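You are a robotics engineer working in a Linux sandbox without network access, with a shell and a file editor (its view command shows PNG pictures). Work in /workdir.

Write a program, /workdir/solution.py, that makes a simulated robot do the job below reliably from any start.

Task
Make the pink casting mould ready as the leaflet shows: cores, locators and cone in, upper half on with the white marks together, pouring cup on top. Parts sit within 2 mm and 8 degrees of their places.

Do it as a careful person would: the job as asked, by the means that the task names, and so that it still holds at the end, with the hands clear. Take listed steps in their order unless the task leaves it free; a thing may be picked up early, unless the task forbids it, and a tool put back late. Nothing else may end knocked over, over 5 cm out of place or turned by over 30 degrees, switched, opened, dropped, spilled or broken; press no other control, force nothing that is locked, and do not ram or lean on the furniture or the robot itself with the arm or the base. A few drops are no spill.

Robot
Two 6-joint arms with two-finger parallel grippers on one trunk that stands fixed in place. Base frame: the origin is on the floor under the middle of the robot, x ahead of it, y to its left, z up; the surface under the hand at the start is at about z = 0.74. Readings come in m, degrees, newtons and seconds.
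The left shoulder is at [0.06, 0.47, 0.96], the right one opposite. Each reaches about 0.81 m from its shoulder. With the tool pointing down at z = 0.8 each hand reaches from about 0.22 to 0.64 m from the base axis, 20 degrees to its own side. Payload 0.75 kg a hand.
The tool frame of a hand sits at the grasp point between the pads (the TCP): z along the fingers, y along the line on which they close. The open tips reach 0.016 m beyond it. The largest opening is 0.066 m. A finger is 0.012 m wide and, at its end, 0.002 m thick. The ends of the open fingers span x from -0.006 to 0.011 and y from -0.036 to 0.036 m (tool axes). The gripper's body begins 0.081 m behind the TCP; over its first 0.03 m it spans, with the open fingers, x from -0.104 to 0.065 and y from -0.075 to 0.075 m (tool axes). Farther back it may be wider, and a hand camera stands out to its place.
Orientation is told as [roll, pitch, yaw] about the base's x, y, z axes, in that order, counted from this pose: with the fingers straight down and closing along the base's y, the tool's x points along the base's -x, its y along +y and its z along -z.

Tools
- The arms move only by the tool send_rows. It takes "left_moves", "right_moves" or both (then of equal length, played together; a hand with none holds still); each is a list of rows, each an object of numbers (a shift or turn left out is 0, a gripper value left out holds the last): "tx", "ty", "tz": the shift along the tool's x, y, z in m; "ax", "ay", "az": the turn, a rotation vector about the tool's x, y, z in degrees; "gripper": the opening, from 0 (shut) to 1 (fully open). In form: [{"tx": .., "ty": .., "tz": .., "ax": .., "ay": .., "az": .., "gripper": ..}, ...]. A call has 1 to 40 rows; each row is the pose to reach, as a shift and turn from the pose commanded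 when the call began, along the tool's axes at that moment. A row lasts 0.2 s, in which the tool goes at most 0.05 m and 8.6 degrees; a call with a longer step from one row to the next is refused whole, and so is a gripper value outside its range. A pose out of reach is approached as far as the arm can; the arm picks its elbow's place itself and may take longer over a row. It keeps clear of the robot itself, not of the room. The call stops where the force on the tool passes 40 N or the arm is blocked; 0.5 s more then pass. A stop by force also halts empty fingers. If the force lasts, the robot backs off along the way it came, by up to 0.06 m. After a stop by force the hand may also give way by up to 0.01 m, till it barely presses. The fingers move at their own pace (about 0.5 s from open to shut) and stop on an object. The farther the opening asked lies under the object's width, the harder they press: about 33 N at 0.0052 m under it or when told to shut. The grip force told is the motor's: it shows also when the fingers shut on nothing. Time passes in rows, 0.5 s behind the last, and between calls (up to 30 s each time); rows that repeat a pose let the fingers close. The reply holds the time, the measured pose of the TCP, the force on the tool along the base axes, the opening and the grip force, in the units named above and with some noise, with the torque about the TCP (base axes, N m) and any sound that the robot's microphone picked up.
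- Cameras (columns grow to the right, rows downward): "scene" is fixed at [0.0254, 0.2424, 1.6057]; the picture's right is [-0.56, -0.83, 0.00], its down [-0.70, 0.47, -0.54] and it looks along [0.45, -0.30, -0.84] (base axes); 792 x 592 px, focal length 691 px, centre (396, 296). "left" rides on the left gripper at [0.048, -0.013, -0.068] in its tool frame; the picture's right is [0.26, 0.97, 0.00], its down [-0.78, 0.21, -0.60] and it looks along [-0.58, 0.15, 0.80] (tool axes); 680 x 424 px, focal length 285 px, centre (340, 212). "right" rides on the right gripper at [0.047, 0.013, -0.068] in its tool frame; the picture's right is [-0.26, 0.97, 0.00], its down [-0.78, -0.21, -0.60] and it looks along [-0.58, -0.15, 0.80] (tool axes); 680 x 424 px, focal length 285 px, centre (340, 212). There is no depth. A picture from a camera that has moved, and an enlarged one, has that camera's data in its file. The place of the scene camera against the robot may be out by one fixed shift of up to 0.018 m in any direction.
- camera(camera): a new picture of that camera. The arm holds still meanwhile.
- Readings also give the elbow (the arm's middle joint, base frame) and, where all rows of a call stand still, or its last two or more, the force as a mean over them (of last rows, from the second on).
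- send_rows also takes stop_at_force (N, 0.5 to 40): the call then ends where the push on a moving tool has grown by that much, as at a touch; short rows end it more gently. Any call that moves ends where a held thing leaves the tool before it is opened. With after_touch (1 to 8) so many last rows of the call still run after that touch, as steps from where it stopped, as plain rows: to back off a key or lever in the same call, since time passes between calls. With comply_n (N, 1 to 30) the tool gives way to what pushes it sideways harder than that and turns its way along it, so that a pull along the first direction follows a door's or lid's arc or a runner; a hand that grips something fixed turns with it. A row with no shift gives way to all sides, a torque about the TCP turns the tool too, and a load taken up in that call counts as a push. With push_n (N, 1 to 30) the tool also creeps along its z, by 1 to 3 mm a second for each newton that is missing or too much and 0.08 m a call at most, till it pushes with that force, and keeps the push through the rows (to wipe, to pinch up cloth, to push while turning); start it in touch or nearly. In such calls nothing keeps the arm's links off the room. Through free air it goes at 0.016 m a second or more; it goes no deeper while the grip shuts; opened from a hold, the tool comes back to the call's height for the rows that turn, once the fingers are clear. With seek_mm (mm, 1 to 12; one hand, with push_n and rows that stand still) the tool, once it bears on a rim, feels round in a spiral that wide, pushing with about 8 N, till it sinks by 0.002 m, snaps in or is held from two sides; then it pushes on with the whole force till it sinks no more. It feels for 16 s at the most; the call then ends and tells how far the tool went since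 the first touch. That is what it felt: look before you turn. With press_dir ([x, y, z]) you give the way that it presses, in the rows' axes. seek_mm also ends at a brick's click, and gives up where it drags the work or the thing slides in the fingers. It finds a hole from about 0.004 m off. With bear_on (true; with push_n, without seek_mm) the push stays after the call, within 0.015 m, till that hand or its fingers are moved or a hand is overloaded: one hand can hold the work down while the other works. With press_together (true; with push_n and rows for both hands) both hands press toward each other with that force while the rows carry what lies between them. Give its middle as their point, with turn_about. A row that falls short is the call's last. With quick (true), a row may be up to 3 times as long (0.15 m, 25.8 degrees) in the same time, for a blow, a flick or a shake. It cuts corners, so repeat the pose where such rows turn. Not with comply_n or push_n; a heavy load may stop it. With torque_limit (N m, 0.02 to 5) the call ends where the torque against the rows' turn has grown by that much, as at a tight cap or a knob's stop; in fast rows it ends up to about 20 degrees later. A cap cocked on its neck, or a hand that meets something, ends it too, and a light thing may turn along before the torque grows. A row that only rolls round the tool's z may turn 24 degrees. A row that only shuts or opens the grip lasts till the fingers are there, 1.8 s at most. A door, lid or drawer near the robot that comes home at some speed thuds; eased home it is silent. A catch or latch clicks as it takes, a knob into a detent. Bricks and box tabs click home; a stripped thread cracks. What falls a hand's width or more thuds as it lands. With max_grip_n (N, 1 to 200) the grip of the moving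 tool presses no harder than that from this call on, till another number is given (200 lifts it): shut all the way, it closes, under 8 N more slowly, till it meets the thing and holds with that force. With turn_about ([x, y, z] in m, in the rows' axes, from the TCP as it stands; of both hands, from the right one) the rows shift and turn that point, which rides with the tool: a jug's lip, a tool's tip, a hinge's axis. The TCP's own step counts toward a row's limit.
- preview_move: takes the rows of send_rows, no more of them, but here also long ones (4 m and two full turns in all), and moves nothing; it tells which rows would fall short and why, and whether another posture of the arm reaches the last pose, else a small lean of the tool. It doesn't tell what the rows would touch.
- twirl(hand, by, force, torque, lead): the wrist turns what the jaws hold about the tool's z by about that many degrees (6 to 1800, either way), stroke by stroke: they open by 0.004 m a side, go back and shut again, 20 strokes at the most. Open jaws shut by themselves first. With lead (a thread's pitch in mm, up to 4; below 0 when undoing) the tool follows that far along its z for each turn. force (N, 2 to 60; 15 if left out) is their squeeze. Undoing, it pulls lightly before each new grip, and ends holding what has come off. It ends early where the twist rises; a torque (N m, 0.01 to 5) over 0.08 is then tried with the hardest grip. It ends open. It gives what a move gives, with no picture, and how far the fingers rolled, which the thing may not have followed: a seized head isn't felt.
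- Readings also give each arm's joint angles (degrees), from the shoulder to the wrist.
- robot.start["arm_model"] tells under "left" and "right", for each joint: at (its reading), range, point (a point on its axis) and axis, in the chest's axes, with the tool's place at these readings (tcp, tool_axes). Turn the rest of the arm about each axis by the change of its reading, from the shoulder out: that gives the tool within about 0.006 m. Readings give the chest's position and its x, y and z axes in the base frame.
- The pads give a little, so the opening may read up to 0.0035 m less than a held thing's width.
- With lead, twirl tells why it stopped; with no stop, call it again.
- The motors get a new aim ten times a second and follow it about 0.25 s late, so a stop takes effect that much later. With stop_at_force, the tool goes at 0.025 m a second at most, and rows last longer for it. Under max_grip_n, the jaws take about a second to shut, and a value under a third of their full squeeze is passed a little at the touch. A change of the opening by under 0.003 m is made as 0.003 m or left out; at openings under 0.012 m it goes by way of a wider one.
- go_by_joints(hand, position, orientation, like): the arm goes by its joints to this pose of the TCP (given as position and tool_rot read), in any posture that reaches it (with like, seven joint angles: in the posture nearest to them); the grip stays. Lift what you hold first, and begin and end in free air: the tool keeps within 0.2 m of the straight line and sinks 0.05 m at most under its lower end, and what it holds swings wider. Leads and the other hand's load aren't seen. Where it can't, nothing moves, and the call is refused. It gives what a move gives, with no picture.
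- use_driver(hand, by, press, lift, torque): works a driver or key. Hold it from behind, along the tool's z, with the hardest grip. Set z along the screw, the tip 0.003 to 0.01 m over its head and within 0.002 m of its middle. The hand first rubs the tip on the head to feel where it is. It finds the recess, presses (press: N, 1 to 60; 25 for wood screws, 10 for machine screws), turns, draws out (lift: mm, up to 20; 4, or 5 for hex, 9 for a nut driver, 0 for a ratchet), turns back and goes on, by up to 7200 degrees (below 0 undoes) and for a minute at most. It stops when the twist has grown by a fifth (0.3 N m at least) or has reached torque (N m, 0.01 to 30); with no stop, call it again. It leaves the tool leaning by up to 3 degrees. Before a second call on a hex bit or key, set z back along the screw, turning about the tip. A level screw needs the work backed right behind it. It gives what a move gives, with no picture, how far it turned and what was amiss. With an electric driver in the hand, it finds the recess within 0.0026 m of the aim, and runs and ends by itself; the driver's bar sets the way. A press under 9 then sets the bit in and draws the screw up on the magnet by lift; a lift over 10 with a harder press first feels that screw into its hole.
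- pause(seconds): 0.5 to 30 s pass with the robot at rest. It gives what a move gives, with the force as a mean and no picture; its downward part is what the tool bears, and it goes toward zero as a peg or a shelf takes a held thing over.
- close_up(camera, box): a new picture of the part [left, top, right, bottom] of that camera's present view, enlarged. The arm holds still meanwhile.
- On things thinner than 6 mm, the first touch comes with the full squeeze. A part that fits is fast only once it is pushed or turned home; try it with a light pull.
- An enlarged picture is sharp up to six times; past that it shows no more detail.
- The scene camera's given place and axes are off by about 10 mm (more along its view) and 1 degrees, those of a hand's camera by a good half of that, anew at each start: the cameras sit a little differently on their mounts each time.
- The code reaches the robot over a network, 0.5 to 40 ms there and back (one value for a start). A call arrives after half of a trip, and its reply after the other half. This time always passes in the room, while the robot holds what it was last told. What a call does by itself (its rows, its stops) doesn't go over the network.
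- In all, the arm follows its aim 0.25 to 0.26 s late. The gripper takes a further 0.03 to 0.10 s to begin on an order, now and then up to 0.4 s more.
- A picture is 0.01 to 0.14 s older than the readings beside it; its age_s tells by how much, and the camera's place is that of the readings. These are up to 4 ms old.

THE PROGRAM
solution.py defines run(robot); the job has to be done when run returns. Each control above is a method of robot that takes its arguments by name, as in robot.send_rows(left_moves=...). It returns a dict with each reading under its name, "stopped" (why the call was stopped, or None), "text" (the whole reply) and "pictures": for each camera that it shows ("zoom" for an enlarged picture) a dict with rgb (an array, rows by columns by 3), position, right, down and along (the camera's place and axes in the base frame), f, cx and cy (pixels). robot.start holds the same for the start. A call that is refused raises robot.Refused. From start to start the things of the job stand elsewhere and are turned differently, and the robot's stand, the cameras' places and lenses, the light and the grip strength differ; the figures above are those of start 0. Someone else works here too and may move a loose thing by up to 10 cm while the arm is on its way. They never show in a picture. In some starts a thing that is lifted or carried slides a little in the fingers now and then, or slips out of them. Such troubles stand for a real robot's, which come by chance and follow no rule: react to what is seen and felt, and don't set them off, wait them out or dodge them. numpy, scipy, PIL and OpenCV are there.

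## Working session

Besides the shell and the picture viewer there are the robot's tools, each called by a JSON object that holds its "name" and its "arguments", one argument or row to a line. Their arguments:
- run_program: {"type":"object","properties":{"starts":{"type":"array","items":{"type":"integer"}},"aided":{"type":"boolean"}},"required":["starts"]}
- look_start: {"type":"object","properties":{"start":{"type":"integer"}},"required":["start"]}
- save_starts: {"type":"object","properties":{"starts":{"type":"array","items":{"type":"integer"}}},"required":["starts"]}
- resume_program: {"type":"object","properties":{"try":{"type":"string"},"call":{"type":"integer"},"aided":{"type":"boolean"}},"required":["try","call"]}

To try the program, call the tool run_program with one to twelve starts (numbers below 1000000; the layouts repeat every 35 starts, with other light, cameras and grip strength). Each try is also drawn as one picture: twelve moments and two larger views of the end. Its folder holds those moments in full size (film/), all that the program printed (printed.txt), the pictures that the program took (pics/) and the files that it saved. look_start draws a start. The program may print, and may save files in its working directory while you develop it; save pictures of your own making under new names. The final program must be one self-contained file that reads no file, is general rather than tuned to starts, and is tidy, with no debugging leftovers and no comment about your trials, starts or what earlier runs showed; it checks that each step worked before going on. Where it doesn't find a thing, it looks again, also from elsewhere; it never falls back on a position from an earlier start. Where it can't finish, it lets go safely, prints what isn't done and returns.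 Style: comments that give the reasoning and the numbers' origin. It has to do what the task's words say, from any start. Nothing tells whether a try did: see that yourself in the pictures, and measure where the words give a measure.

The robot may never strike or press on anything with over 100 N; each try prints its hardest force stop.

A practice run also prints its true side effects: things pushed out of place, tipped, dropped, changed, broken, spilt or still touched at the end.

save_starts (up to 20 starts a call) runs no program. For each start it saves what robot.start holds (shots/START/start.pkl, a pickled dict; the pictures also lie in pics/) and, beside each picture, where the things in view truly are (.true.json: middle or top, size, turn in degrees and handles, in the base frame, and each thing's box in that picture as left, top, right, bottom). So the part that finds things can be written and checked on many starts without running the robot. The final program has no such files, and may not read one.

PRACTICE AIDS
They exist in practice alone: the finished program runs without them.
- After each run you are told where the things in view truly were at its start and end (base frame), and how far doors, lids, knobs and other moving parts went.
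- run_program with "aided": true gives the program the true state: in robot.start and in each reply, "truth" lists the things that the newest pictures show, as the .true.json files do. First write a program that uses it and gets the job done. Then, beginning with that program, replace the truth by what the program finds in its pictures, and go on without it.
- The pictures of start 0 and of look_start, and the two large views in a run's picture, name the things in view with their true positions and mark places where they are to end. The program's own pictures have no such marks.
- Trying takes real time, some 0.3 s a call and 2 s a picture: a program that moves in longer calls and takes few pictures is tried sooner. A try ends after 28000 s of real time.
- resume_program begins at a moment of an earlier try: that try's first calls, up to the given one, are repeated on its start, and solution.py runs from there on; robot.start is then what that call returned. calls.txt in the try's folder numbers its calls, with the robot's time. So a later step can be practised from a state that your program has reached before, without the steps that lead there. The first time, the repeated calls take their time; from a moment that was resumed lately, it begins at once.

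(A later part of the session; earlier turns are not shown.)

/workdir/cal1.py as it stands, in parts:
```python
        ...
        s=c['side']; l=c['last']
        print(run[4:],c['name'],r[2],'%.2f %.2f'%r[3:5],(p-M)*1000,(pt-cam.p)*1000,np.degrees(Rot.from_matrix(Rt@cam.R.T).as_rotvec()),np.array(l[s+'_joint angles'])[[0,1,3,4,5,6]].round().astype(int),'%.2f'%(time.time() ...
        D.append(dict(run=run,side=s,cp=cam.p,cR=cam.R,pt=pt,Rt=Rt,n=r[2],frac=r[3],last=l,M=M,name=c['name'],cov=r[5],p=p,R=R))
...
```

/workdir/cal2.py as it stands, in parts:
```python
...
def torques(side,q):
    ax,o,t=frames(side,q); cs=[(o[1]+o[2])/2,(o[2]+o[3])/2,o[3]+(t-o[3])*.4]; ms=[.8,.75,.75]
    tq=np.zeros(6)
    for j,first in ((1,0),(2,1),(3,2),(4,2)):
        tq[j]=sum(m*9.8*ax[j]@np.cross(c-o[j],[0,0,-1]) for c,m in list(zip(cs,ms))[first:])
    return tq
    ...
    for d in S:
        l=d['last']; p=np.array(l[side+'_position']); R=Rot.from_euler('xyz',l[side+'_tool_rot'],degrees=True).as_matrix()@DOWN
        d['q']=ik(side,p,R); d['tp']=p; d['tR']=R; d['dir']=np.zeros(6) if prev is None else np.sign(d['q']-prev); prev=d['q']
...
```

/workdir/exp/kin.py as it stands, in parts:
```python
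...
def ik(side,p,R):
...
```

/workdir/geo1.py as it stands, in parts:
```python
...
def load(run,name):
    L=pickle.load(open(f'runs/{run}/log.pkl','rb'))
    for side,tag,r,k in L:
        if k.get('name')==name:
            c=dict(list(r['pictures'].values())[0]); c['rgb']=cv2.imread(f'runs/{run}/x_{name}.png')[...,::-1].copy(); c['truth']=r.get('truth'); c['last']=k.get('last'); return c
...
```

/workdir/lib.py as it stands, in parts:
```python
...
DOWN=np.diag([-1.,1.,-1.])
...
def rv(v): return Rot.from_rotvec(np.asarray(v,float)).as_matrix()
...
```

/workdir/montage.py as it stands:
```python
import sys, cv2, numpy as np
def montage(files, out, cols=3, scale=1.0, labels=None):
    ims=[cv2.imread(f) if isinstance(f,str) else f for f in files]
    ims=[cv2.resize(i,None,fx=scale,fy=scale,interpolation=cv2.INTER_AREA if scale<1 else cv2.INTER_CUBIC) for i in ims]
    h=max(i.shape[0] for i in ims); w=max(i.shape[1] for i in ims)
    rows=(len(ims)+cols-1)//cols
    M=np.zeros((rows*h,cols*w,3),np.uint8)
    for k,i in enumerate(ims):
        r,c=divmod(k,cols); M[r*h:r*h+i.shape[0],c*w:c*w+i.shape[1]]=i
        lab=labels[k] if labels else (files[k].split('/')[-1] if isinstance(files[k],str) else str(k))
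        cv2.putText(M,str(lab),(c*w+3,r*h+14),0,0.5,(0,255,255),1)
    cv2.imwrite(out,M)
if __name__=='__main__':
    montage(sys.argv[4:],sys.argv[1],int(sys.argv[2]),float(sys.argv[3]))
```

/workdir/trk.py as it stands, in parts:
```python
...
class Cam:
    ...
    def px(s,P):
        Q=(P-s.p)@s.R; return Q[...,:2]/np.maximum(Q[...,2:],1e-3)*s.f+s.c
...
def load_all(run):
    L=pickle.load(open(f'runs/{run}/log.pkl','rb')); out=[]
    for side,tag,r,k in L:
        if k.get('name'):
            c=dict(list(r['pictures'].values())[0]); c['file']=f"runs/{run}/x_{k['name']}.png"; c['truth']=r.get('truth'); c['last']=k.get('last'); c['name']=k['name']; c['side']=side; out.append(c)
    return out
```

{"name": "run_program", "arguments": {
  "starts": [15,29],
  "aided": true
}}

```text
start 15: the program ran to its end; ended at 47 s after 54 calls; force stops 0; side effects: none; picture: runs/008_start15/film.png
truly, at the start (base frame, m): lower mould half middle [0.41, -0.023, 0.762], turned -90.0 degrees; drop core middle [0.332, 0.112, 0.763], turned -80.0 degrees; drop core middle [0.274, 0.093, 0.745], turned 98.0 degrees; drop core middle [0.353, 0.206, 0.763], turned -18.0 degrees; drop core middle [0.273, -0.076, 0.751], turned 107.0 degrees; round core middle [0.54, -0.052, 0.751], turned 31.0 degrees; round core middle [0.32, 0.218, 0.763], turned 128.0 degrees; round core middle [0.43, 0.272, 0.763], turned 51.0 degrees; round core middle [0.434, 0.112, 0.763], turned -90.0 degrees; domed locator middle [0.448, 0.208, 0.762], turned -1.0 degrees; domed locator middle [0.382, 0.112, 0.762], turned -90.0 degrees; domed locator middle [0.297, 0.159, 0.762], turned -27.0 degrees; spreader cone middle [0.562, -0.007, 0.75], turned -33.0 degrees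; upper mould half middle [0.32, -0.258, 0.773], turned 95.0 degrees; pouring cup middle [0.48, 0.257, 0.775], turned -90.0 degrees; mould board middle [0.41, -0.023, 0.753], turned -90.0 degrees
truly, at the end (base frame, m): lower mould half middle [0.41, -0.023, 0.762], turned -90.0 degrees; drop core middle [0.333, 0.112, 0.763], turned -80.0 degrees; drop core middle [0.274, 0.093, 0.745], turned 98.0 degrees; drop core middle [0.353, 0.206, 0.763], turned -18.0 degrees; drop core middle [0.273, -0.076, 0.751], turned 107.0 degrees; round core middle [0.54, -0.052, 0.751], turned 31.0 degrees; round core middle [0.32, 0.218, 0.763], turned 128.0 degrees; round core middle [0.43, 0.272, 0.763], turned 51.0 degrees; round core middle [0.434, 0.112, 0.763], turned -90.0 degrees; domed locator middle [0.448, 0.208, 0.762], turned -1.0 degrees; domed locator middle [0.382, 0.112, 0.762], turned -90.0 degrees; domed locator middle [0.297, 0.159, 0.762], turned -27.0 degrees; spreader cone middle [0.562, -0.007, 0.75], turned -33.0 degrees; upper mould half middle [0.32, -0.258, 0.773], turned 95.0 degrees; pouring cup middle [0.48, 0.257, 0.775], turned -90.0 degrees; mould board middle [0.41, -0.023, 0.753], turned -90.0 degrees
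 -2.8  -18.3 ] [ 0.05 -0.4  -0.27  0.17 -0.13 -0.22] [0.5, -0.5, 2.5] 
-16 [ -0.38  -2.6  -21.3 ] [ 0.07 -0.35 -0.2   0.17 -0.15 -0.2 ] [0.3, 1.2, 2.0] 
-20 [ -0.58  -2.6  -24.9 ] [ 0.05 -0.29 -0.24  0.18 -0.17 -0.22] [-0.4, -0.2, 0.9] 
-24 [ -0.38  -2.5  -28.2 ] [ 0.06 -0.3  -0.08  0.17 -0.32 -0.21] [0.6, -0.3, 0.9] 
-28 [ -0.58  -2.7  -32.2 ] [ 0.06 -0.14 -0.42  0.18 -0.04 -0.22] [0.9, 0.9, 2.1] 
-32 [ -1.08  -3.4  -38.6 ] [ 0.06 -0.37 -0.38  0.17 -0.15 -0.22] [-0.9, -1.5, 2.1] 
-36 [ -0.78  -2.9  -38.9 ] [ 0.05 -0.13 -0.14  0.18 -0.53 -0.23] [-2.8, -4.7, 5.6] 
-40 [  0.12  -2.2  -39.  ] [ 0.08  0.24 -0.19  0.17 -0.45 -0.19] [-1.6, -3.2, 8.1] 
-44 [  0.52  -1.3  -39.  ] [ 0.06  0.58 -0.14  0.18 -0.54 -0.22] [-4.5, -6.5, 11.6] 
-48 [  1.02  -0.5  -39.  ] [ 0.07  0.94 -0.12  0.13 -0.62 -0.1 ] [-4.3, -5.8, 15.9] 
-52 [  1.22  -0.3  -39.1 ] [ 0.06  1.31 -0.11  0.18 -0.9  -0.23] [-7.6, -11.1, 17.8] 
-56 [  2.12   1.1  -39.2 ] [ 0.05  1.63 -0.08  0.19 -0.75 -0.24] [-7.1, -10.9, 22.8] 
-60 [  2.82   2.1  -39.3 ] [ 0.01  2.   -0.14  0.34 -0.66 -0.37] [-9.3, -12.9, 22.1] 
-56 [  2.92   2.2  -39.3 ] [ 0.01  1.56 -0.06  0.34 -0.3  -0.37] [-7.5, -11.4, 20.5] 
-52 [  2.92   2.3  -39.2 ] [ 0.01  1.16 -0.04  0.34  0.08 -0.37] [-1.2, -2.9, 18.8] 
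-48 [  2.82   2.2  -39.  ] [ 0.01  0.75  0.03  0.34  0.32 -0.38] [-3.3, -7.2, 12.3] 
-44 [  2.82   2.2  -38.8 ] [ 0.01  0.4  -0.02  0.34  0.72 -0.38] [-1.6, -3.8, 9.4] 
-40 [  2.82   2.1  -38.5 ] [ 0.01 -0.    0.06  0.33  0.94 -0.37] [0.5, -0.3, 6.6] 
-36 [  2.42   1.6  -38.5 ] [ 0.01 -0.34 -0.02  0.33  1.16 -0.37] [3.6, 4.6, 6.8] 
-32 [  1.02  -0.1  -38.8 ] [ 0.03 -0.66 -0.06  0.19  0.82 -0.26] [2.6, 3.3, 4.4] 
-28 [  0.42  -1.   -38.5 ] [ 0.04 -1.   -0.03  0.19  0.73 -0.25] [2.8, 3.8, 5.2] 
-24 [ -1.18  -2.9  -38.8 ] [ 0.02 -1.32 -0.06  0.19  0.28 -0.26] [-2.2, -2.7, -0.4] 
-20 [ -1.78  -4.1  -38.7 ] [ 0.04 -1.51 -0.4   0.18  0.51 -0.24] [-1.7, -1.1, 2.1] 
-16 [ -2.48  -4.8  -38.7 ] [ 0.03 -1.89 -0.36  0.18  0.44 -0.25] [-0.4, -0.8, 0.0] 
-12 [ -3.48  -6.1  -38.8 ] [ 0.02 -2.16 -0.52  0.18  0.38 -0.25] [-0.3, -2.2, -0.2] 
-8 [ -4.08  -6.4  -37.4 ] [-0.01 -2.51 -0.25  0.19  0.07 -0.28] [-2.1, -1.7, -1.4] 
-4 [ -4.18  -6.6  -37.4 ] [-0.   -2.74 -0.6   0.19  0.64 -0.28] [5.0, 5.5, -1.9] 
0 [ -5.38  -8.7  -37.6 ] [ 0.03 -2.95 -0.87  0.17  0.42 -0.24] [1.4, 2.3, -3.2] 
4 [ -5.98  -9.1  -35.7 ] [ 0.   -3.13 -0.87  0.18  0.3  -0.27] [0.2, -0.6, -2.3] 
8 [ -5.68  -8.8  -32.9 ] [ 0.01 -3.37 -0.62  0.18  0.18 -0.26] [-0.2, 0.5, -2.4]

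start 29: the program ran to its end; ended at 47 s after 54 calls; force stops 0; side effects: none; picture: runs/008_start29/film.png
truly, at the start (base frame, m): lower mould half middle [0.41, -0.073, 0.762], turned -90.0 degrees; drop core middle [0.321, 0.048, 0.763], turned 86.0 degrees; drop core middle [0.297, -0.077, 0.763], turned -57.0 degrees; drop core middle [0.324, 0.142, 0.763], turned 140.0 degrees; drop core middle [0.511, 0.057, 0.763], turned 9.0 degrees; round core middle [0.274, 0.033, 0.751], turned -58.0 degrees; round core middle [0.413, 0.158, 0.763], turned 124.0 degrees; round core middle [0.282, 0.242, 0.751], turned -6.0 degrees; round core middle [0.356, 0.046, 0.763], turned 126.0 degrees; domed locator middle [0.367, 0.157, 0.762], turned -170.0 degrees; domed locator middle [0.397, 0.076, 0.762], turned -64.0 degrees; domed locator middle [0.529, 0.1, 0.762], turned 178.0 degrees; spreader cone middle [0.34, 0.089, 0.764], turned -133.0 degrees; upper mould half middle [0.41, -0.298, 0.773], turned -55.0 degrees; pouring cup middle [0.48, 0.162, 0.775], turned 119.0 degrees; folded work t-shirt middle [0.422, 0.441, 0.769], turned -89.0 degrees
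truly, at the end (base frame, m): lower mould half middle [0.406, -0.077, 0.762], turned -89.0 degrees; drop core middle [0.321, 0.048, 0.763], turned 86.0 degrees; drop core middle [0.297, -0.077, 0.763], turned -57.0 degrees; drop core middle [0.324, 0.142, 0.763], turned 140.0 degrees; drop core middle [0.511, 0.057, 0.763], turned 9.0 degrees; round core middle [0.274, 0.033, 0.751], turned -58.0 degrees; round core middle [0.413, 0.158, 0.763], turned 124.0 degrees; round core middle [0.356, 0.046, 0.763], turned 126.0 degrees; domed locator middle [0.367, 0.157, 0.762], turned -170.0 degrees; domed locator middle [0.397, 0.076, 0.762], turned -64.0 degrees; domed locator middle [0.529, 0.1, 0.762], turned 178.0 degrees; spreader cone middle [0.34, 0.089, 0.764], turned -133.0 degrees; upper mould half middle [0.41, -0.298, 0.773], turned -55.0 degrees; pouring cup middle [0.48, 0.162, 0.775], turned 119.0 degrees; mould board middle [0.41, -0.073, 0.753], turned -90.0 degrees; folded work t-shirt middle [0.422, 0.441, 0.769], turned -89.0 degrees
2, 1.2] 
-12 [ -1.08  -2.1  -16.  ] [ 0.01 -0.34  0.02  0.16 -0.48 -0.17] [-0.6, -0.7, 1.3] 
-16 [ -0.78  -1.6  -19.5 ] [ 0.01 -0.3   0.01  0.12 -0.3  -0.04] [1.2, 1.1, 2.0] 
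-20 [ -0.78  -1.6  -23.6 ] [ 0.01 -0.32  0.01  0.12 -0.29 -0.04] [1.7, 1.4, 2.0] 
-24 [ -0.88  -1.6  -27.2 ] [ 0.   -0.27  0.    0.12 -0.33 -0.06] [1.2, 0.4, 1.6] 
-28 [ -0.38  -1.3  -31.2 ] [ 0.02 -0.39  0.23  0.12 -0.44 -0.03] [0.0, 1.2, 1.2] 
-32 [ -0.68  -1.2  -35.6 ] [-0.01 -0.41  0.19  0.13 -0.38 -0.07] [1.0, 1.3, 2.6] 
-36 [ -1.18  -1.7  -39.2 ] [-0.02 -0.23 -0.08  0.14 -0.29 -0.08] [0.8, 0.8, 1.3] 
-40 [ -1.38  -1.8  -44.9 ] [-0.03 -0.42 -0.04  0.14 -0.24 -0.1 ] [1.0, 0.1, 1.5] 
-44 [ -1.08  -1.6  -45.6 ] [-0.02 -0.1   0.01  0.14 -0.51 -0.08] [-1.2, -1.8, 6.1] 
-48 [ -0.88  -1.4  -46.  ] [-0.01  0.27  0.03  0.14 -0.79 -0.08] [-4.6, -7.3, 8.4] 
-52 [ -0.38  -0.5  -46.1 ] [-0.01  0.58  0.19  0.04 -1.07 -0.1 ] [-7.8, -9.7, 14.3] 
-56 [  0.42   0.3  -46.4 ] [-0.01  1.01 -0.    0.09 -0.81 -0.23] [-7.4, -10.4, 16.8] 
-60 [  1.12   1.1  -46.4 ] [-0.    1.38  0.03  0.09 -0.92 -0.23] [-9.6, -10.7, 18.9] 
-56 [  1.22   1.1  -46.4 ] [ 0.01  0.94  0.05  0.08 -0.49 -0.21] [-5.8, -9.7, 20.0] 
-52 [  1.32   1.1  -46.3 ] [ 0.01  0.57 -0.07  0.08  0.1  -0.2 ] [-4.7, -6.5, 17.0] 
-48 [  1.32   1.1  -46.1 ] [ 0.01  0.12  0.03  0.08  0.34 -0.2 ] [-2.3, -3.9, 13.5] 
-44 [  1.22   0.8  -45.7 ] [ 0.03 -0.29  0.14  0.07  0.45 -0.19] [-0.4, -1.3, 8.2] 
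-40 [  0.82   0.3  -45.8 ] [ 0.03 -0.68  0.09  0.07  0.69 -0.18] [0.8, 2.5, 5.0] 
-36 [  0.32  -0.6  -45.9 ] [ 0.05 -1.05  0.02  0.06  0.83 -0.16] [3.8, 3.7, 3.0] 
-32 [ -0.98  -1.3  -45.6 ] [ 0.02 -1.41  0.06 -0.08  0.65 -0.08] [3.6, 4.0, 1.6] 
-28 [ -1.68  -2.6  -45.7 ] [ 0.04 -1.73 -0.08 -0.04  0.71 -0.19] [2.1, 5.8, 1.1] 
-24 [ -2.48  -3.3  -45.7 ] [ 0.02 -2.06 -0.2  -0.03  0.86 -0.21] [4.0, 5.7, 1.0] 
-20 [ -3.78  -4.5  -45.5 ] [-0.01 -2.4  -0.2  -0.02  0.6  -0.24] [3.6, 5.2, -1.0] 
-16 [ -4.88  -5.9  -44.9 ] [-0.   -2.63 -0.36 -0.03  0.49 -0.24] [3.1, 3.9, -2.4] 
-12 [ -5.78  -7.   -44.2 ] [ 0.01 -2.91 -0.38 -0.07  0.3  -0.1 ] [1.7, 1.8, -2.1] 
-8 [ -6.28  -8.   -42.  ] [ 0.04 -3.   -0.53 -0.08  0.23 -0.07] [0.9, 2.1, -1.8] 
-4 [ -6.58  -8.3  -38.4 ] [ 0.03 -3.02 -0.53 -0.08  0.05 -0.08] [0.3, 1.1, -2.1] 
0 [ -6.98  -8.9  -35.4 ] [ 0.04 -3.04 -0.66 -0.09 -0.   -0.07] [-0.1, -0.3, -3.1] 
4 [ -7.38  -9.3  -31.7 ] [ 0.03 -2.9  -0.99 -0.08  0.19 -0.08] [-0.6, 0.5, -2.5] 
8 [ -6.58  -8.6  -27.9 ] [ 0.05 -3.14 -0.53 -0.09 -0.13 -0.05] [0.7, 0.0, -3.1]
```

```bash
cd /workdir; head -8 runs/008_start15/printed.txt; python3 montage.py v/m.png 4 0.7 runs/008_start15/x_{right,left}{1,0.6,0.3,0.1}.png runs/008_start29/x_{right,left}{1,0.6,0.3,0.1}.png; python3 -c "
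import cv2,numpy as np
i=cv2.imread('v/m.png'); cv2.imwrite('v/m.png',(255*(i/255.)**.6).astype(np.uint8))"
```

```text
right 1 0.066
right 0.6 0.04
right 0.3 0.02
right 0.1 0.006
left 1 0.066
left 0.6 0.04
left 0.3 0.02
left 0.1 0.006
```

View /workdir/v/m.png

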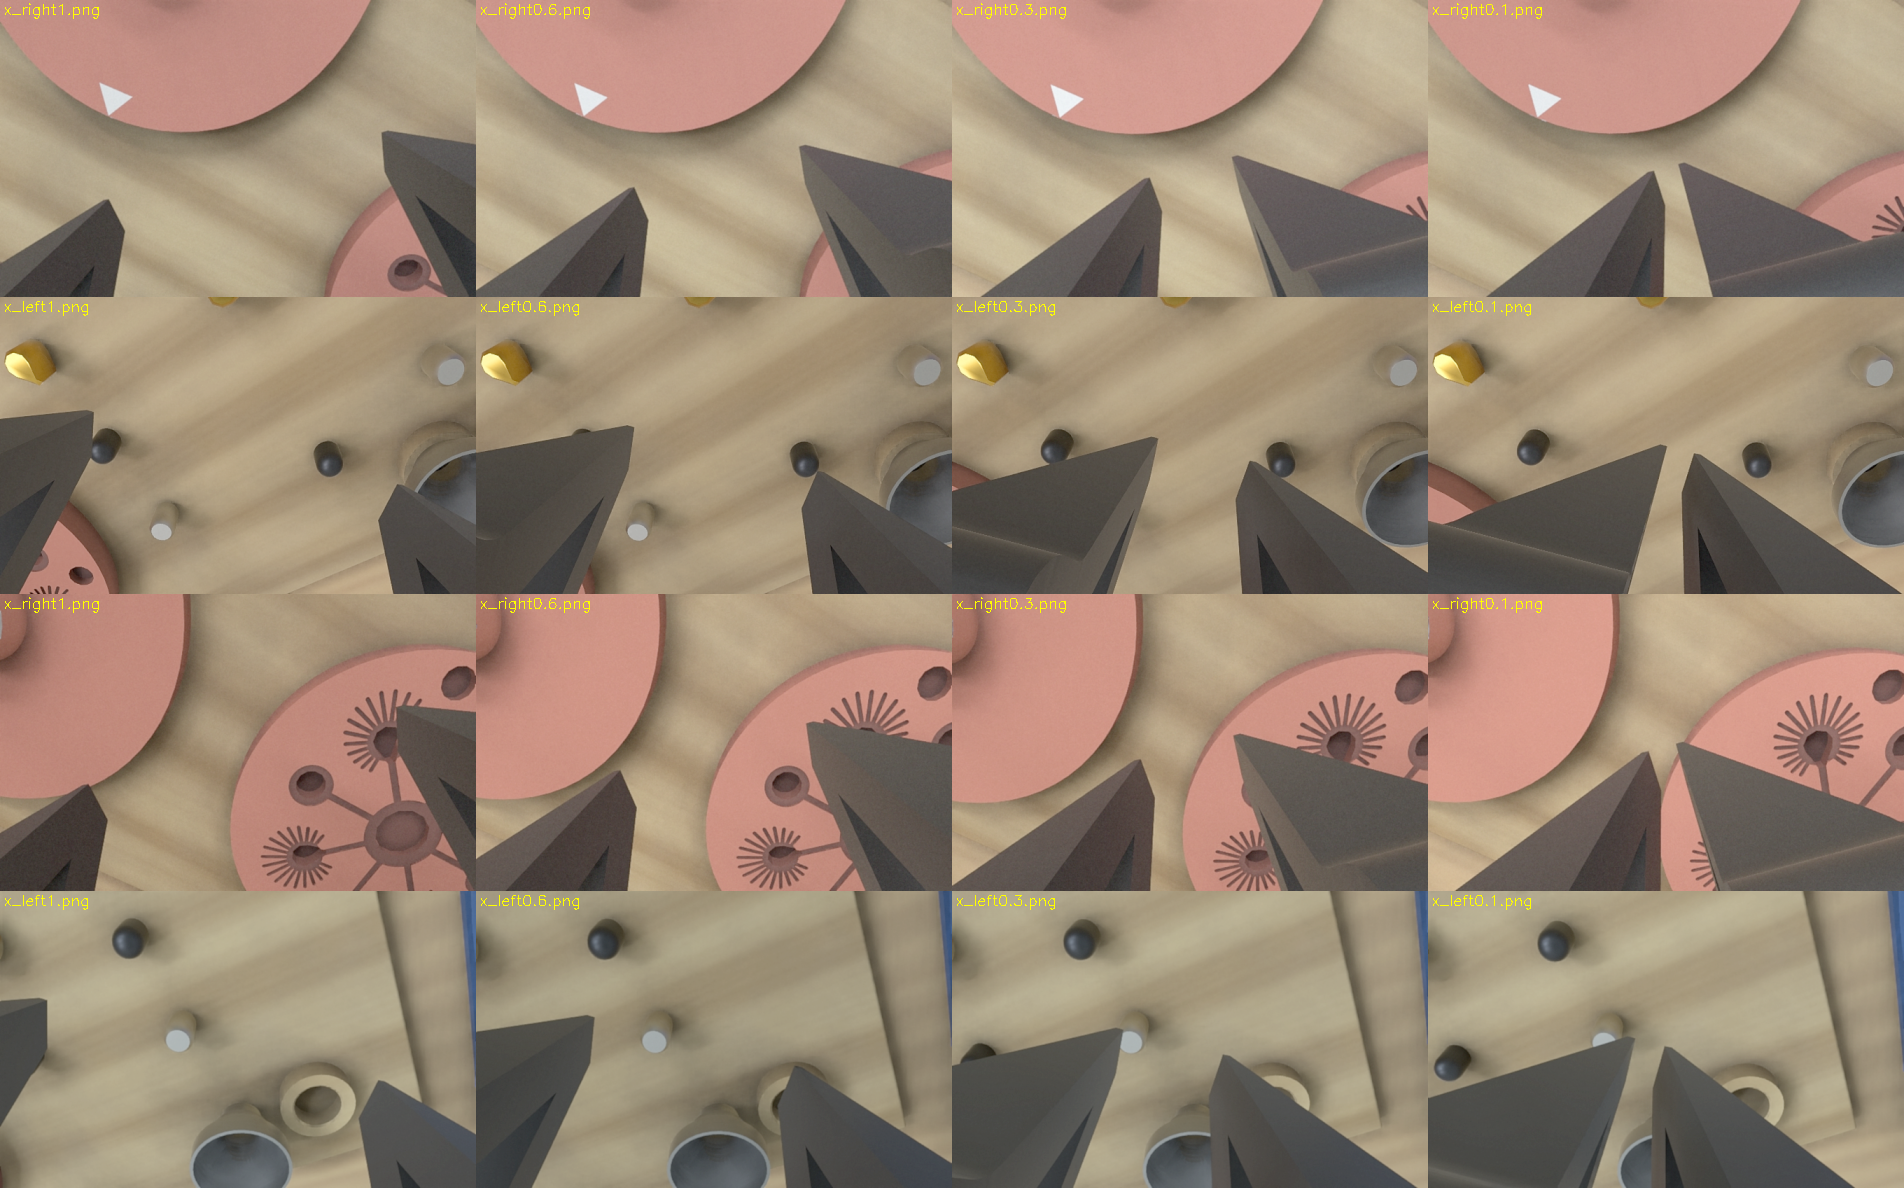

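```bash
cd /workdir; cat > fing.py <<'E'
from trk import *
from scipy.optimize import least_squares
from montage import montage
np.set_printoptions(precision=2,suppress=True,linewidth=220)
V=[]
for run in ('008_start15','008_start29'):
    for c in load_all(run):
        c['rgb']=cv2.imread(c['file'])[...,::-1].copy(); cam=Cam(c); s=c['side']; l=c['last']
        p=np.array(l[s+'_position']); R=Rot.from_euler('xyz',l[s+'_tool_rot'],degrees=True).as_matrix()@DOWN
        cam.p=R.T@(cam.p-p); cam.R=R.T@cam.R; cam.gap=float(c['name'].lstrip('rightlef'))*.066; cam.k=len(V)//4; V.append(cam)
for c in V[::4]: print(c.p*1000,c.R.T.round(4).tolist())
base=[(V[4*k].p.copy(),V[4*k].R.copy()) for k in range(4)]
def verts(g,sg,gap):
    w,t,x1,x0,T1,T0,dy,off=g[:8]
    return np.array([[w,0,0],[-w,0,0],[w,t,0],[-w,t,0],[x1,dy,-25],[x0,dy,-25],[x1,T1,-25],[x0,T0,-25]])*[.001,.001*sg,.001]+[sg*g[8]*.001,sg*(gap/2+off*.001),.016]
def setcam(c,x): c.p=base[c.k][0]+x[:3]*.001; c.R=rv(np.radians(x[3:6]))@base[c.k][1]
g=np.array([5,1.5,7,-7,12,12,0,0,0.]); X=np.zeros((4,6))
tips={0:[(108,200),(383,132)],1:[(93,115),(398,188)],2:[(88,191),(397,113)],3:[(47,108),(379,190)]}
for k in range(4):
    c=V[4*k]
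    def r(x): setcam(c,np.r_[x,0,0,0]); return (c.px(np.array([verts(g,s,.066)[0] for s in(-1,1)]))-np.array(tips[k])/.7).ravel()
    X[k,:3]=least_squares(r,np.zeros(3)).x
for w in (20,14,10,6,4,3,2):
    M=[]
    for c in V:
        setcam(c,X[c.k]); im=cv2.GaussianBlur(np.log(c.rgb[...,0]+10.),(0,0),1)
        for sg in(-1,1):
            u=c.px(verts(g,sg,c.gap)); h=cv2.convexHull(u.astype(np.float32),returnPoints=False).ravel()
            for a,b in zip(h,np.roll(h,-1)):
                if a>3 and b>3: continue
                d=u[b]-u[a]; L=np.linalg.norm(d); n=np.array([d[1],-d[0]])/L; n*=np.sign(n@(u[a]-u.mean(0)))
                for f in np.arange(2,L-1.9,3)/L:
                    z=(a>3)*(1-f)+(b>3)*f
                    if z>.6: continue
                    q=u[a]+f*d; s=np.arange(-w,w+.1,.25); pp=q+s[:,None]*n-.5
                    if pp.min()<0 or pp[:,0].max()>679 or pp[:,1].max()>423: continue
                    gr=np.gradient(map_coordinates(im,[pp[:,1],pp[:,0]],order=1)); j=gr.argmax()
                    if gr[j]>.03: M.append((V.index(c),sg,a,b,*(q+s[j]*n)))
    M=np.array(M); I=M[:,:4].astype(int)
    def res(z):
        U=[]
        for c in V: setcam(c,z[9+6*c.k:15+6*c.k]); U.append([c.px(verts(z,s,c.gap)) for s in(-1,1)])
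        U=np.array(U); A=U[I[:,0],(I[:,1]+1)//2,I[:,2]]; B=U[I[:,0],(I[:,1]+1)//2,I[:,3]]; d=B-A; e=M[:,4:]-A
        return np.r_[(d[:,0]*e[:,1]-d[:,1]*e[:,0])/np.linalg.norm(d,axis=1),z[9:].reshape(4,6)[:,3:].ravel()*.7,(z[:9]-[5,1.5,7,-7,12,12,0,0,0])*[.1,.1,.1,.1,.1,.1,2,.3,.1]]
    r=least_squares(res,np.r_[g,X.ravel()],loss='cauchy',f_scale=max(w/5,.7),max_nfev=15); g=r.x[:9]; X=r.x[9:].reshape(4,6); print(w,g,np.median(abs(r.fun)))
print(X)
ims=[]
for c in V[0::4]+V[2::4]:
    setcam(c,X[c.k]); im=(255*(c.rgb[...,::-1]/255.)**.6).astype(np.uint8).copy()
    for sg in(-1,1):
        u=c.px(verts(g,sg,c.gap))-.5
        for a,b in((0,1),(0,2),(1,3),(2,3),(0,4),(1,5),(2,6),(3,7)): cv2.line(im,tuple((u[a]*16).astype(int)),tuple((u[b]*16).astype(int)),(0,255,0),1,cv2.LINE_AA,4)
    ims.append(im[120:400])
montage(ims,'v/m.png',2,1)
E
python3 fing.py
```

```text
[ 44.62  11.75 -64.35] [[-0.2565, 0.9665, 0.0012], [-0.7758, -0.2051, -0.5967], [-0.5765, -0.154, 0.8025]]
[ 47.18 -11.9  -68.88] [[0.256, 0.9667, 0.0007], [-0.7751, 0.2056, -0.5974], [-0.5777, 0.1524, 0.8019]]
[ 47.06  12.61 -67.47] [[-0.2562, 0.9666, -0.0005], [-0.7761, -0.2061, -0.596], [-0.5762, -0.1523, 0.803]]
[ 47.38 -12.01 -68.49] [[0.2554, 0.9668, -0.001], [-0.7765, 0.2045, -0.596], [-0.576, 0.153, 0.803]]
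20 [  5.07   1.46  11.13 -10.52  12.78  12.     1.57  -0.07   0.01] 0.736780827314228
14 [  5.06   1.46  10.96 -12.02  12.14  12.     2.07  -0.1    0.01] 0.7185327904445122
10 [  5.06   1.46  10.9  -12.17  12.1   12.     2.09  -0.08   0.  ] 0.7004474160240473
6 [  5.06   1.43  10.97 -12.24  11.83  12.     2.05  -0.01  -0.  ] 0.6055365411788288
4 [  5.05   1.46  10.74 -12.66  11.55  12.     2.09   0.04  -0.01] 0.5522639030664728
3 [  5.04   1.47  10.53 -12.97  11.67  12.     2.15   0.03  -0.  ] 0.5290471192480746
2 [  5.04   1.47  10.5  -13.03  11.71  12.     2.17   0.02  -0.01] 0.5204031040614253
[[  8.05   0.82 -14.61  -0.23  -0.11   0.29]
 [ -1.72   0.3   -2.48   0.94  -0.36   0.87]
 [ -1.31  -2.02  -2.1   -0.52  -0.73   0.08]
 [ -3.94   5.93   3.91   0.44  -0.44   0.21]]
```

View /workdir/v/m.png

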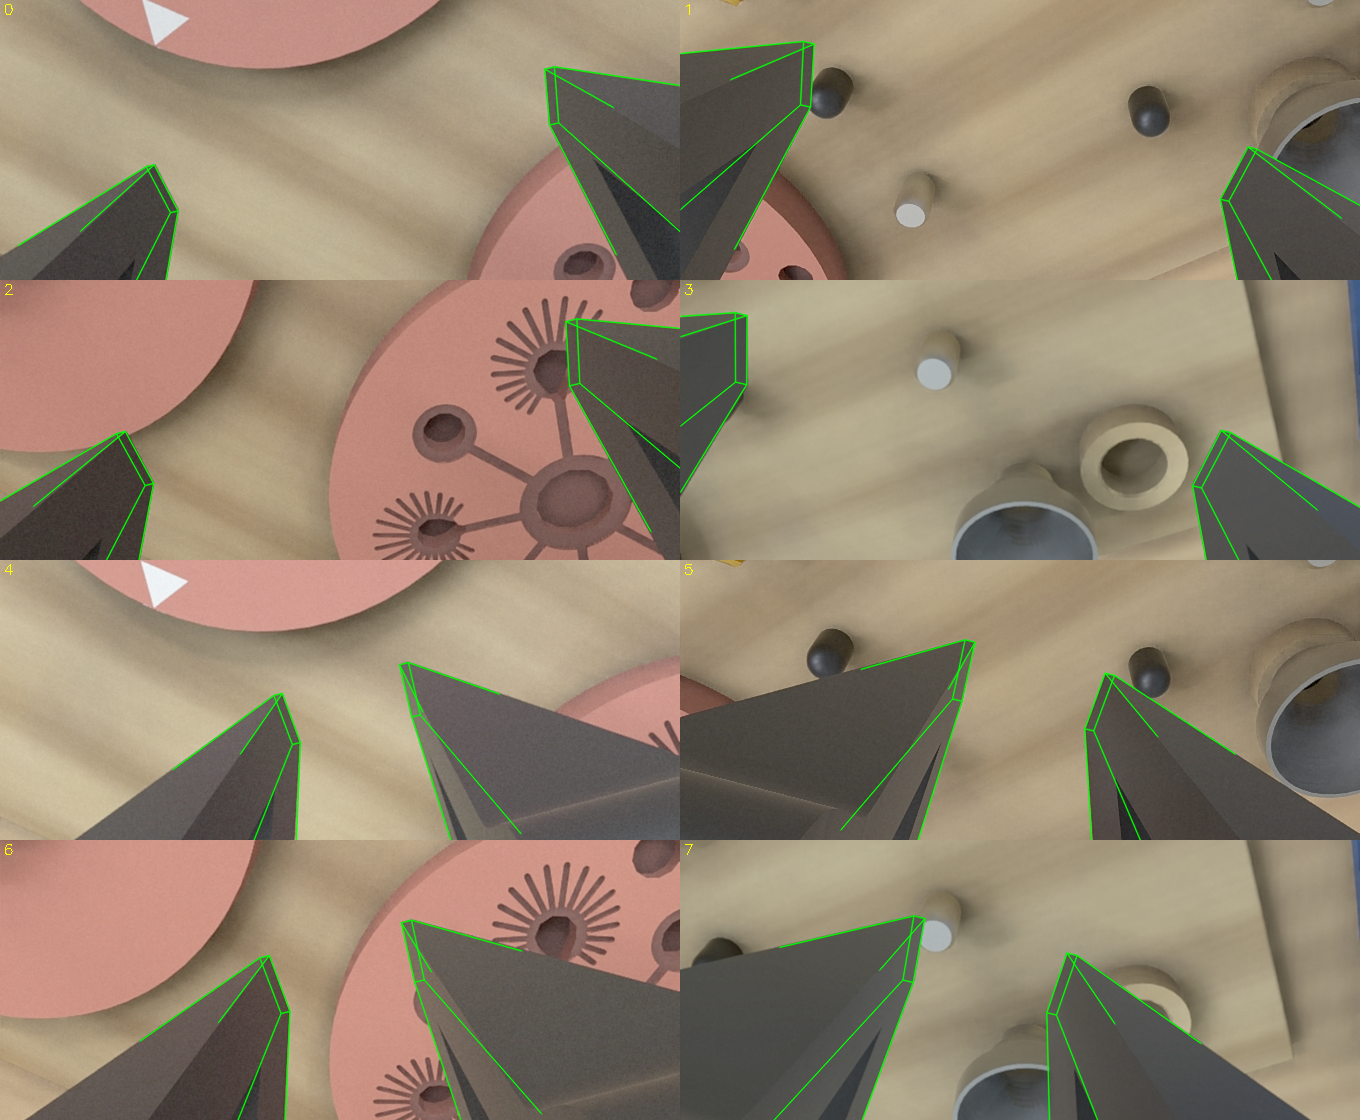

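```bash
cd /workdir; python3 - <<'E'
from trk import *
np.set_printoptions(precision=2,suppress=True,linewidth=220)
L=pickle.load(open('runs/008_start15/log.pkl','rb'))
print([list(r.keys()) for s,t,r,k in L if t=='pic'][0])
L=pickle.load(open('runs/007_start4/log.pkl','rb'))
print([list(r.keys()) for s,t,r,k in L if t=='pic'][0])
prev=None
for run,n in (('008_start15',4),('007_start4',14)):
  for c in load_all(run)[:n]:
    c['rgb']=None; cam=Cam(c); s=c['side']; l=c['last']
    p=np.array(l[s+'_position']); R=Rot.from_euler('xyz',l[s+'_tool_rot'],degrees=True).as_matrix()@DOWN
    m=R.T@(cam.p-p)*1000; 
    print(m, R@(m-[47.2,12.6,-67.5]), np.degrees(Rot.from_matrix(R.T@cam.R).as_rotvec()), (p-prev)*1000 if prev is not None else '', c['age_s']); prev=p
E
```

```text
['stopped', 'text', '2.27 times; it has an f, cx and cy of its own', 'truth', 'pictures']
['stopped', 'text', 'taken', 'truth', 'pictures']
[ 44.62  11.75 -64.35] [ 2.03  0.6  -3.59] [-25.61 -33.42 100.8 ]  0.054
[ 44.6   11.72 -64.33] [ 2.05  0.58 -3.61] [-25.61 -33.41 100.78] [-0.2  0.1  0. ] 0.054
[ 44.54  11.83 -64.57] [ 2.05  0.75 -3.39] [-25.62 -33.42 100.8 ] [-0.3 -0.8 -0.7] 0.053
[ 44.85  11.67 -64.55] [ 1.93  0.41 -3.35] [-25.63 -33.44 100.77] [ 0.2 -0.2  0. ] 0.053
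[ 46.72  11.91 -67.45] [ 0.74 -0.18 -0.36] [-25.67 -33.44 100.67] [ 61.1 147.5  23.2] 0.109
[ 47.43  12.18 -67.31] [ 0.41 -0.3   0.01] [-25.61 -33.48 100.71] [-138.5   35.2   70.1] 0.088
[ 47.38  11.84 -67.21] [ 0.74 -0.37 -0.04] [-25.74 -33.42 100.72] [  7.9 -46.3 -43.1] 0.105
[ 47.87  12.16 -67.12] [ 0.8  -0.38  0.11] [-25.66 -33.46 100.62] [ 17.6  11.  -85.4] 0.088
[ 47.31  12.57 -67.32] [ 0.05 -0.07 -0.19] [-25.72 -33.42 100.76] [-42.2  21.4  -3.5] 0.1
[ 47.76  12.22 -67.09] [ 0.72 -0.02 -0.33] [-25.62 -33.35 100.68] [108.  -38.  -20.9] 0.091
[ 47.22  12.29 -66.95] [ 0.46 -0.19 -0.38] [-25.75 -33.48 100.66] [-77.8  15.8  41. ] 0.084
[ 48.07  11.73 -67.  ] [ 1.03 -0.24 -0.81] [-25.65 -33.29 100.66] [109.1 -32.8   5.8] 0.08
[ 47.97  11.98 -67.18] [ 0.53 -0.43 -0.78] [-25.75 -33.4  100.67] [ -39.6 -115.7   40.8] 0.095
[ 46.82  13.15 -66.99] [ 0.73  0.33 -0.23] [-25.77 -33.28 100.73] [ 10.2 190.4 -59.7] 0.093
[ 47.02  11.69 -67.64] [ 0.77 -0.52 -0.14] [-25.7  -33.32 100.69] [ 29.9 -21.8  -1.4] 0.097
[ 47.13  12.1  -67.25] [ 0.3  -0.33 -0.35] [-25.86 -33.28 100.7 ] [-144.6  -15.2   74.5] 0.101
[ 47.42  11.93 -67.58] [ 0.45 -0.53 -0.12] [-25.69 -33.39 100.69] [ 62.  -99.   25.2] 0.102
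[ 47.01  13.06 -67.16] [ 0.5   0.18 -0.29] [-25.76 -33.3  100.74] [  5.8 111.9 -81.6] 0.1
```

```bash
cd /workdir; sed -e "s/^    print(run,side,'mount sd'.*/    m=np.mean([d['tR'].T@(d['cp']-d['tp']) for d in S],0); mR=Rot.from_matrix([d['tR'].T@d['cR'] for d in S]).mean().as_matrix()\n    for d in S: d['cp']=d['tp']+d['tR']@m; d['cR']=d['tR']@mR/" cal2.py > cal3.py; python3 cal3.py | grep -v "^       "
```

```text
   [] [0.37 0.46 0.53 0.08 0.12 0.13]
   ['base', 'myaw'] [0.4  0.44 0.5  0.08 0.12 0.13]
   ['sag'] [0.35 0.46 0.49 0.08 0.11 0.13]
   ['sgn'] [0.36 0.46 0.53 0.08 0.11 0.13]
   ['dir'] [0.35 0.39 0.48 0.08 0.1  0.1 ]
   ['gain'] [0.4  0.38 0.46 0.09 0.09 0.11]
   ['sag', 'sgn', 'dir', 'base', 'myaw'] [0.36 0.36 0.46 0.08 0.09 0.09]
   ['sag', 'sgn', 'dir', 'base', 'myaw', 'gain', 'tilt'] [0.32 0.31 0.35 0.08 0.07 0.08]
   [] [0.37 0.95 0.65 0.15 0.12 0.13]
   ['base', 'myaw'] [0.31 0.61 0.46 0.16 0.11 0.12]
   ['sag'] [0.34 0.85 0.52 0.14 0.13 0.11]
   ['sgn'] [0.33 0.9  0.62 0.13 0.12 0.11]
   ['dir'] [0.37 0.96 0.63 0.12 0.09 0.1 ]
   ['gain'] [0.38 0.72 0.42 0.13 0.12 0.12]
   ['sag', 'sgn', 'dir', 'base', 'myaw'] [0.27 0.58 0.42 0.1  0.09 0.09]
   ['sag', 'sgn', 'dir', 'base', 'myaw', 'gain', 'tilt'] [0.23 0.53 0.33 0.09 0.08 0.08]
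   [] [0.73 1.7  1.26 0.25 0.13 0.11]
   ['base', 'myaw'] [0.41 0.35 0.37 0.1  0.1  0.08]
   ['sag'] [0.7  1.61 0.73 0.31 0.13 0.1 ]
   ['sgn'] [0.69 1.72 1.26 0.25 0.13 0.11]
   ['dir'] [0.8  1.62 1.09 0.26 0.11 0.11]
   ['gain'] [0.62 1.2  0.72 0.3  0.11 0.18]
   ['sag', 'sgn', 'dir', 'base', 'myaw'] [0.4  0.34 0.37 0.07 0.09 0.08]
   ['sag', 'sgn', 'dir', 'base', 'myaw', 'gain', 'tilt'] [0.34 0.33 0.3  0.06 0.07 0.07]
   [] [0.28 0.28 0.24 0.08 0.05 0.05]
   ['base', 'myaw'] [0.26 0.23 0.22 0.07 0.05 0.04]
   ['sag'] [0.27 0.28 0.22 0.07 0.06 0.05]
   ['sgn'] [0.27 0.29 0.23 0.07 0.06 0.05]
   ['dir'] [0.28 0.27 0.19 0.08 0.05 0.04]
   ['gain'] [0.26 0.24 0.24 0.07 0.05 0.05]
   ['sag', 'sgn', 'dir', 'base', 'myaw'] [0.25 0.21 0.18 0.06 0.06 0.04]
   ['sag', 'sgn', 'dir', 'base', 'myaw', 'gain', 'tilt'] [0.23 0.19 0.19 0.05 0.05 0.04]
```

```bash
cd /workdir; cat > lead1.py <<'E'
from trk import *
exec(open('cal2.py').read().split('for run in')[0].split("D=[")[1].split('\n',1)[1])
np.set_printoptions(precision=2,suppress=True,linewidth=220)
for run in ('007_start4','007_start15'):
  L=pickle.load(open(f'runs/{run}/log.pkl','rb'))
  for side in ('right','left'):
    rows=[];prev=None
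    for s,tag,r,k in L:
        if s!=side or tag!='move': continue
        p=np.array(r[side+'_position']); R=Rot.from_euler('xyz',r[side+'_tool_rot'],degrees=True).as_matrix()@DOWN
        q=ik(side,p,R); qc=ik(side,k['cp'],k['cR'])
        if prev is not None: rows.append((np.degrees(qc-q),np.degrees(q-prev),torques(side,q)))
        prev=q
    E,Dq,T=map(np.array,zip(*rows)); print(run,side)
    for j in range(6):
        m=abs(Dq[:,j])>3; s=np.sign(Dq[m,j]); t=T[m,j]
        A=np.c_[1+0*s,s,t,s*abs(t)] if j in(1,2) else np.c_[1+0*s,s,t] if j in (3,4) else np.c_[1+0*s,s]
        x=np.linalg.lstsq(A,E[m,j],rcond=None)[0]; print('  ',j,m.sum(),x,'sd %.2f'%(E[m,j]-A@x).std(),'tq',t.min().round(2),t.max().round(2))
E
python3 lead1.py
```

```text
007_start4 right
   0 28 [-0.03  0.18] sd 0.14 tq 0.0 0.0
   1 26 [-0.63 -0.04 -0.11  0.17] sd 0.17 tq 3.52 8.37
   2 30 [ 2.21 -0.36 -0.82  0.25] sd 0.42 tq 2.8 3.4
   3 29 [ 0.02  0.32 -0.81] sd 0.30 tq -0.29 0.33
   4 27 [-0.02  0.34  0.14] sd 0.27 tq -0.06 0.3
   5 30 [-0.05  0.3 ] sd 0.34 tq 0.0 0.0
007_start4 left
   0 28 [-0.02  0.17] sd 0.12 tq 0.0 0.0
   1 26 [-0.57 -0.07 -0.1   0.17] sd 0.14 tq 3.55 8.38
   2 30 [ 3.86 -2.08 -1.39  0.83] sd 0.39 tq 2.62 3.35
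   3 30 [-0.04  0.29 -0.93] sd 0.29 tq -0.33 0.26
   4 27 [ 0.11  0.38 -0.95] sd 0.31 tq -0.12 0.26
   5 31 [0.07 0.31] sd 0.40 tq 0.0 0.0
007_start15 right
   0 30 [-0.03  0.17] sd 0.10 tq 0.0 0.0
   1 29 [-0.59  0.11 -0.12  0.18] sd 0.18 tq 3.58 8.48
   2 27 [ 6.62 -5.62 -2.17  1.89] sd 0.36 tq 2.68 3.34
   3 30 [ 0.06  0.21 -1.17] sd 0.20 tq -0.28 0.3
   4 28 [-0.01  0.23 -0.45] sd 0.32 tq -0.09 0.25
   5 30 [-0.05  0.28] sd 0.28 tq 0.0 0.0
007_start15 left
   0 25 [-0.01  0.12] sd 0.14 tq 0.0 0.0
   1 24 [-1.13 -0.17 -0.04  0.19] sd 0.18 tq 3.58 8.31
   2 29 [ 3.67 -2.26 -1.27  0.87] sd 0.41 tq 2.74 3.41
   3 29 [-0.11  0.32 -1.13] sd 0.22 tq -0.33 0.25
   4 27 [ 0.07  0.31 -0.15] sd 0.33 tq -0.09 0.28
   5 31 [0.12 0.36] sd 0.33 tq 0.0 0.0
```

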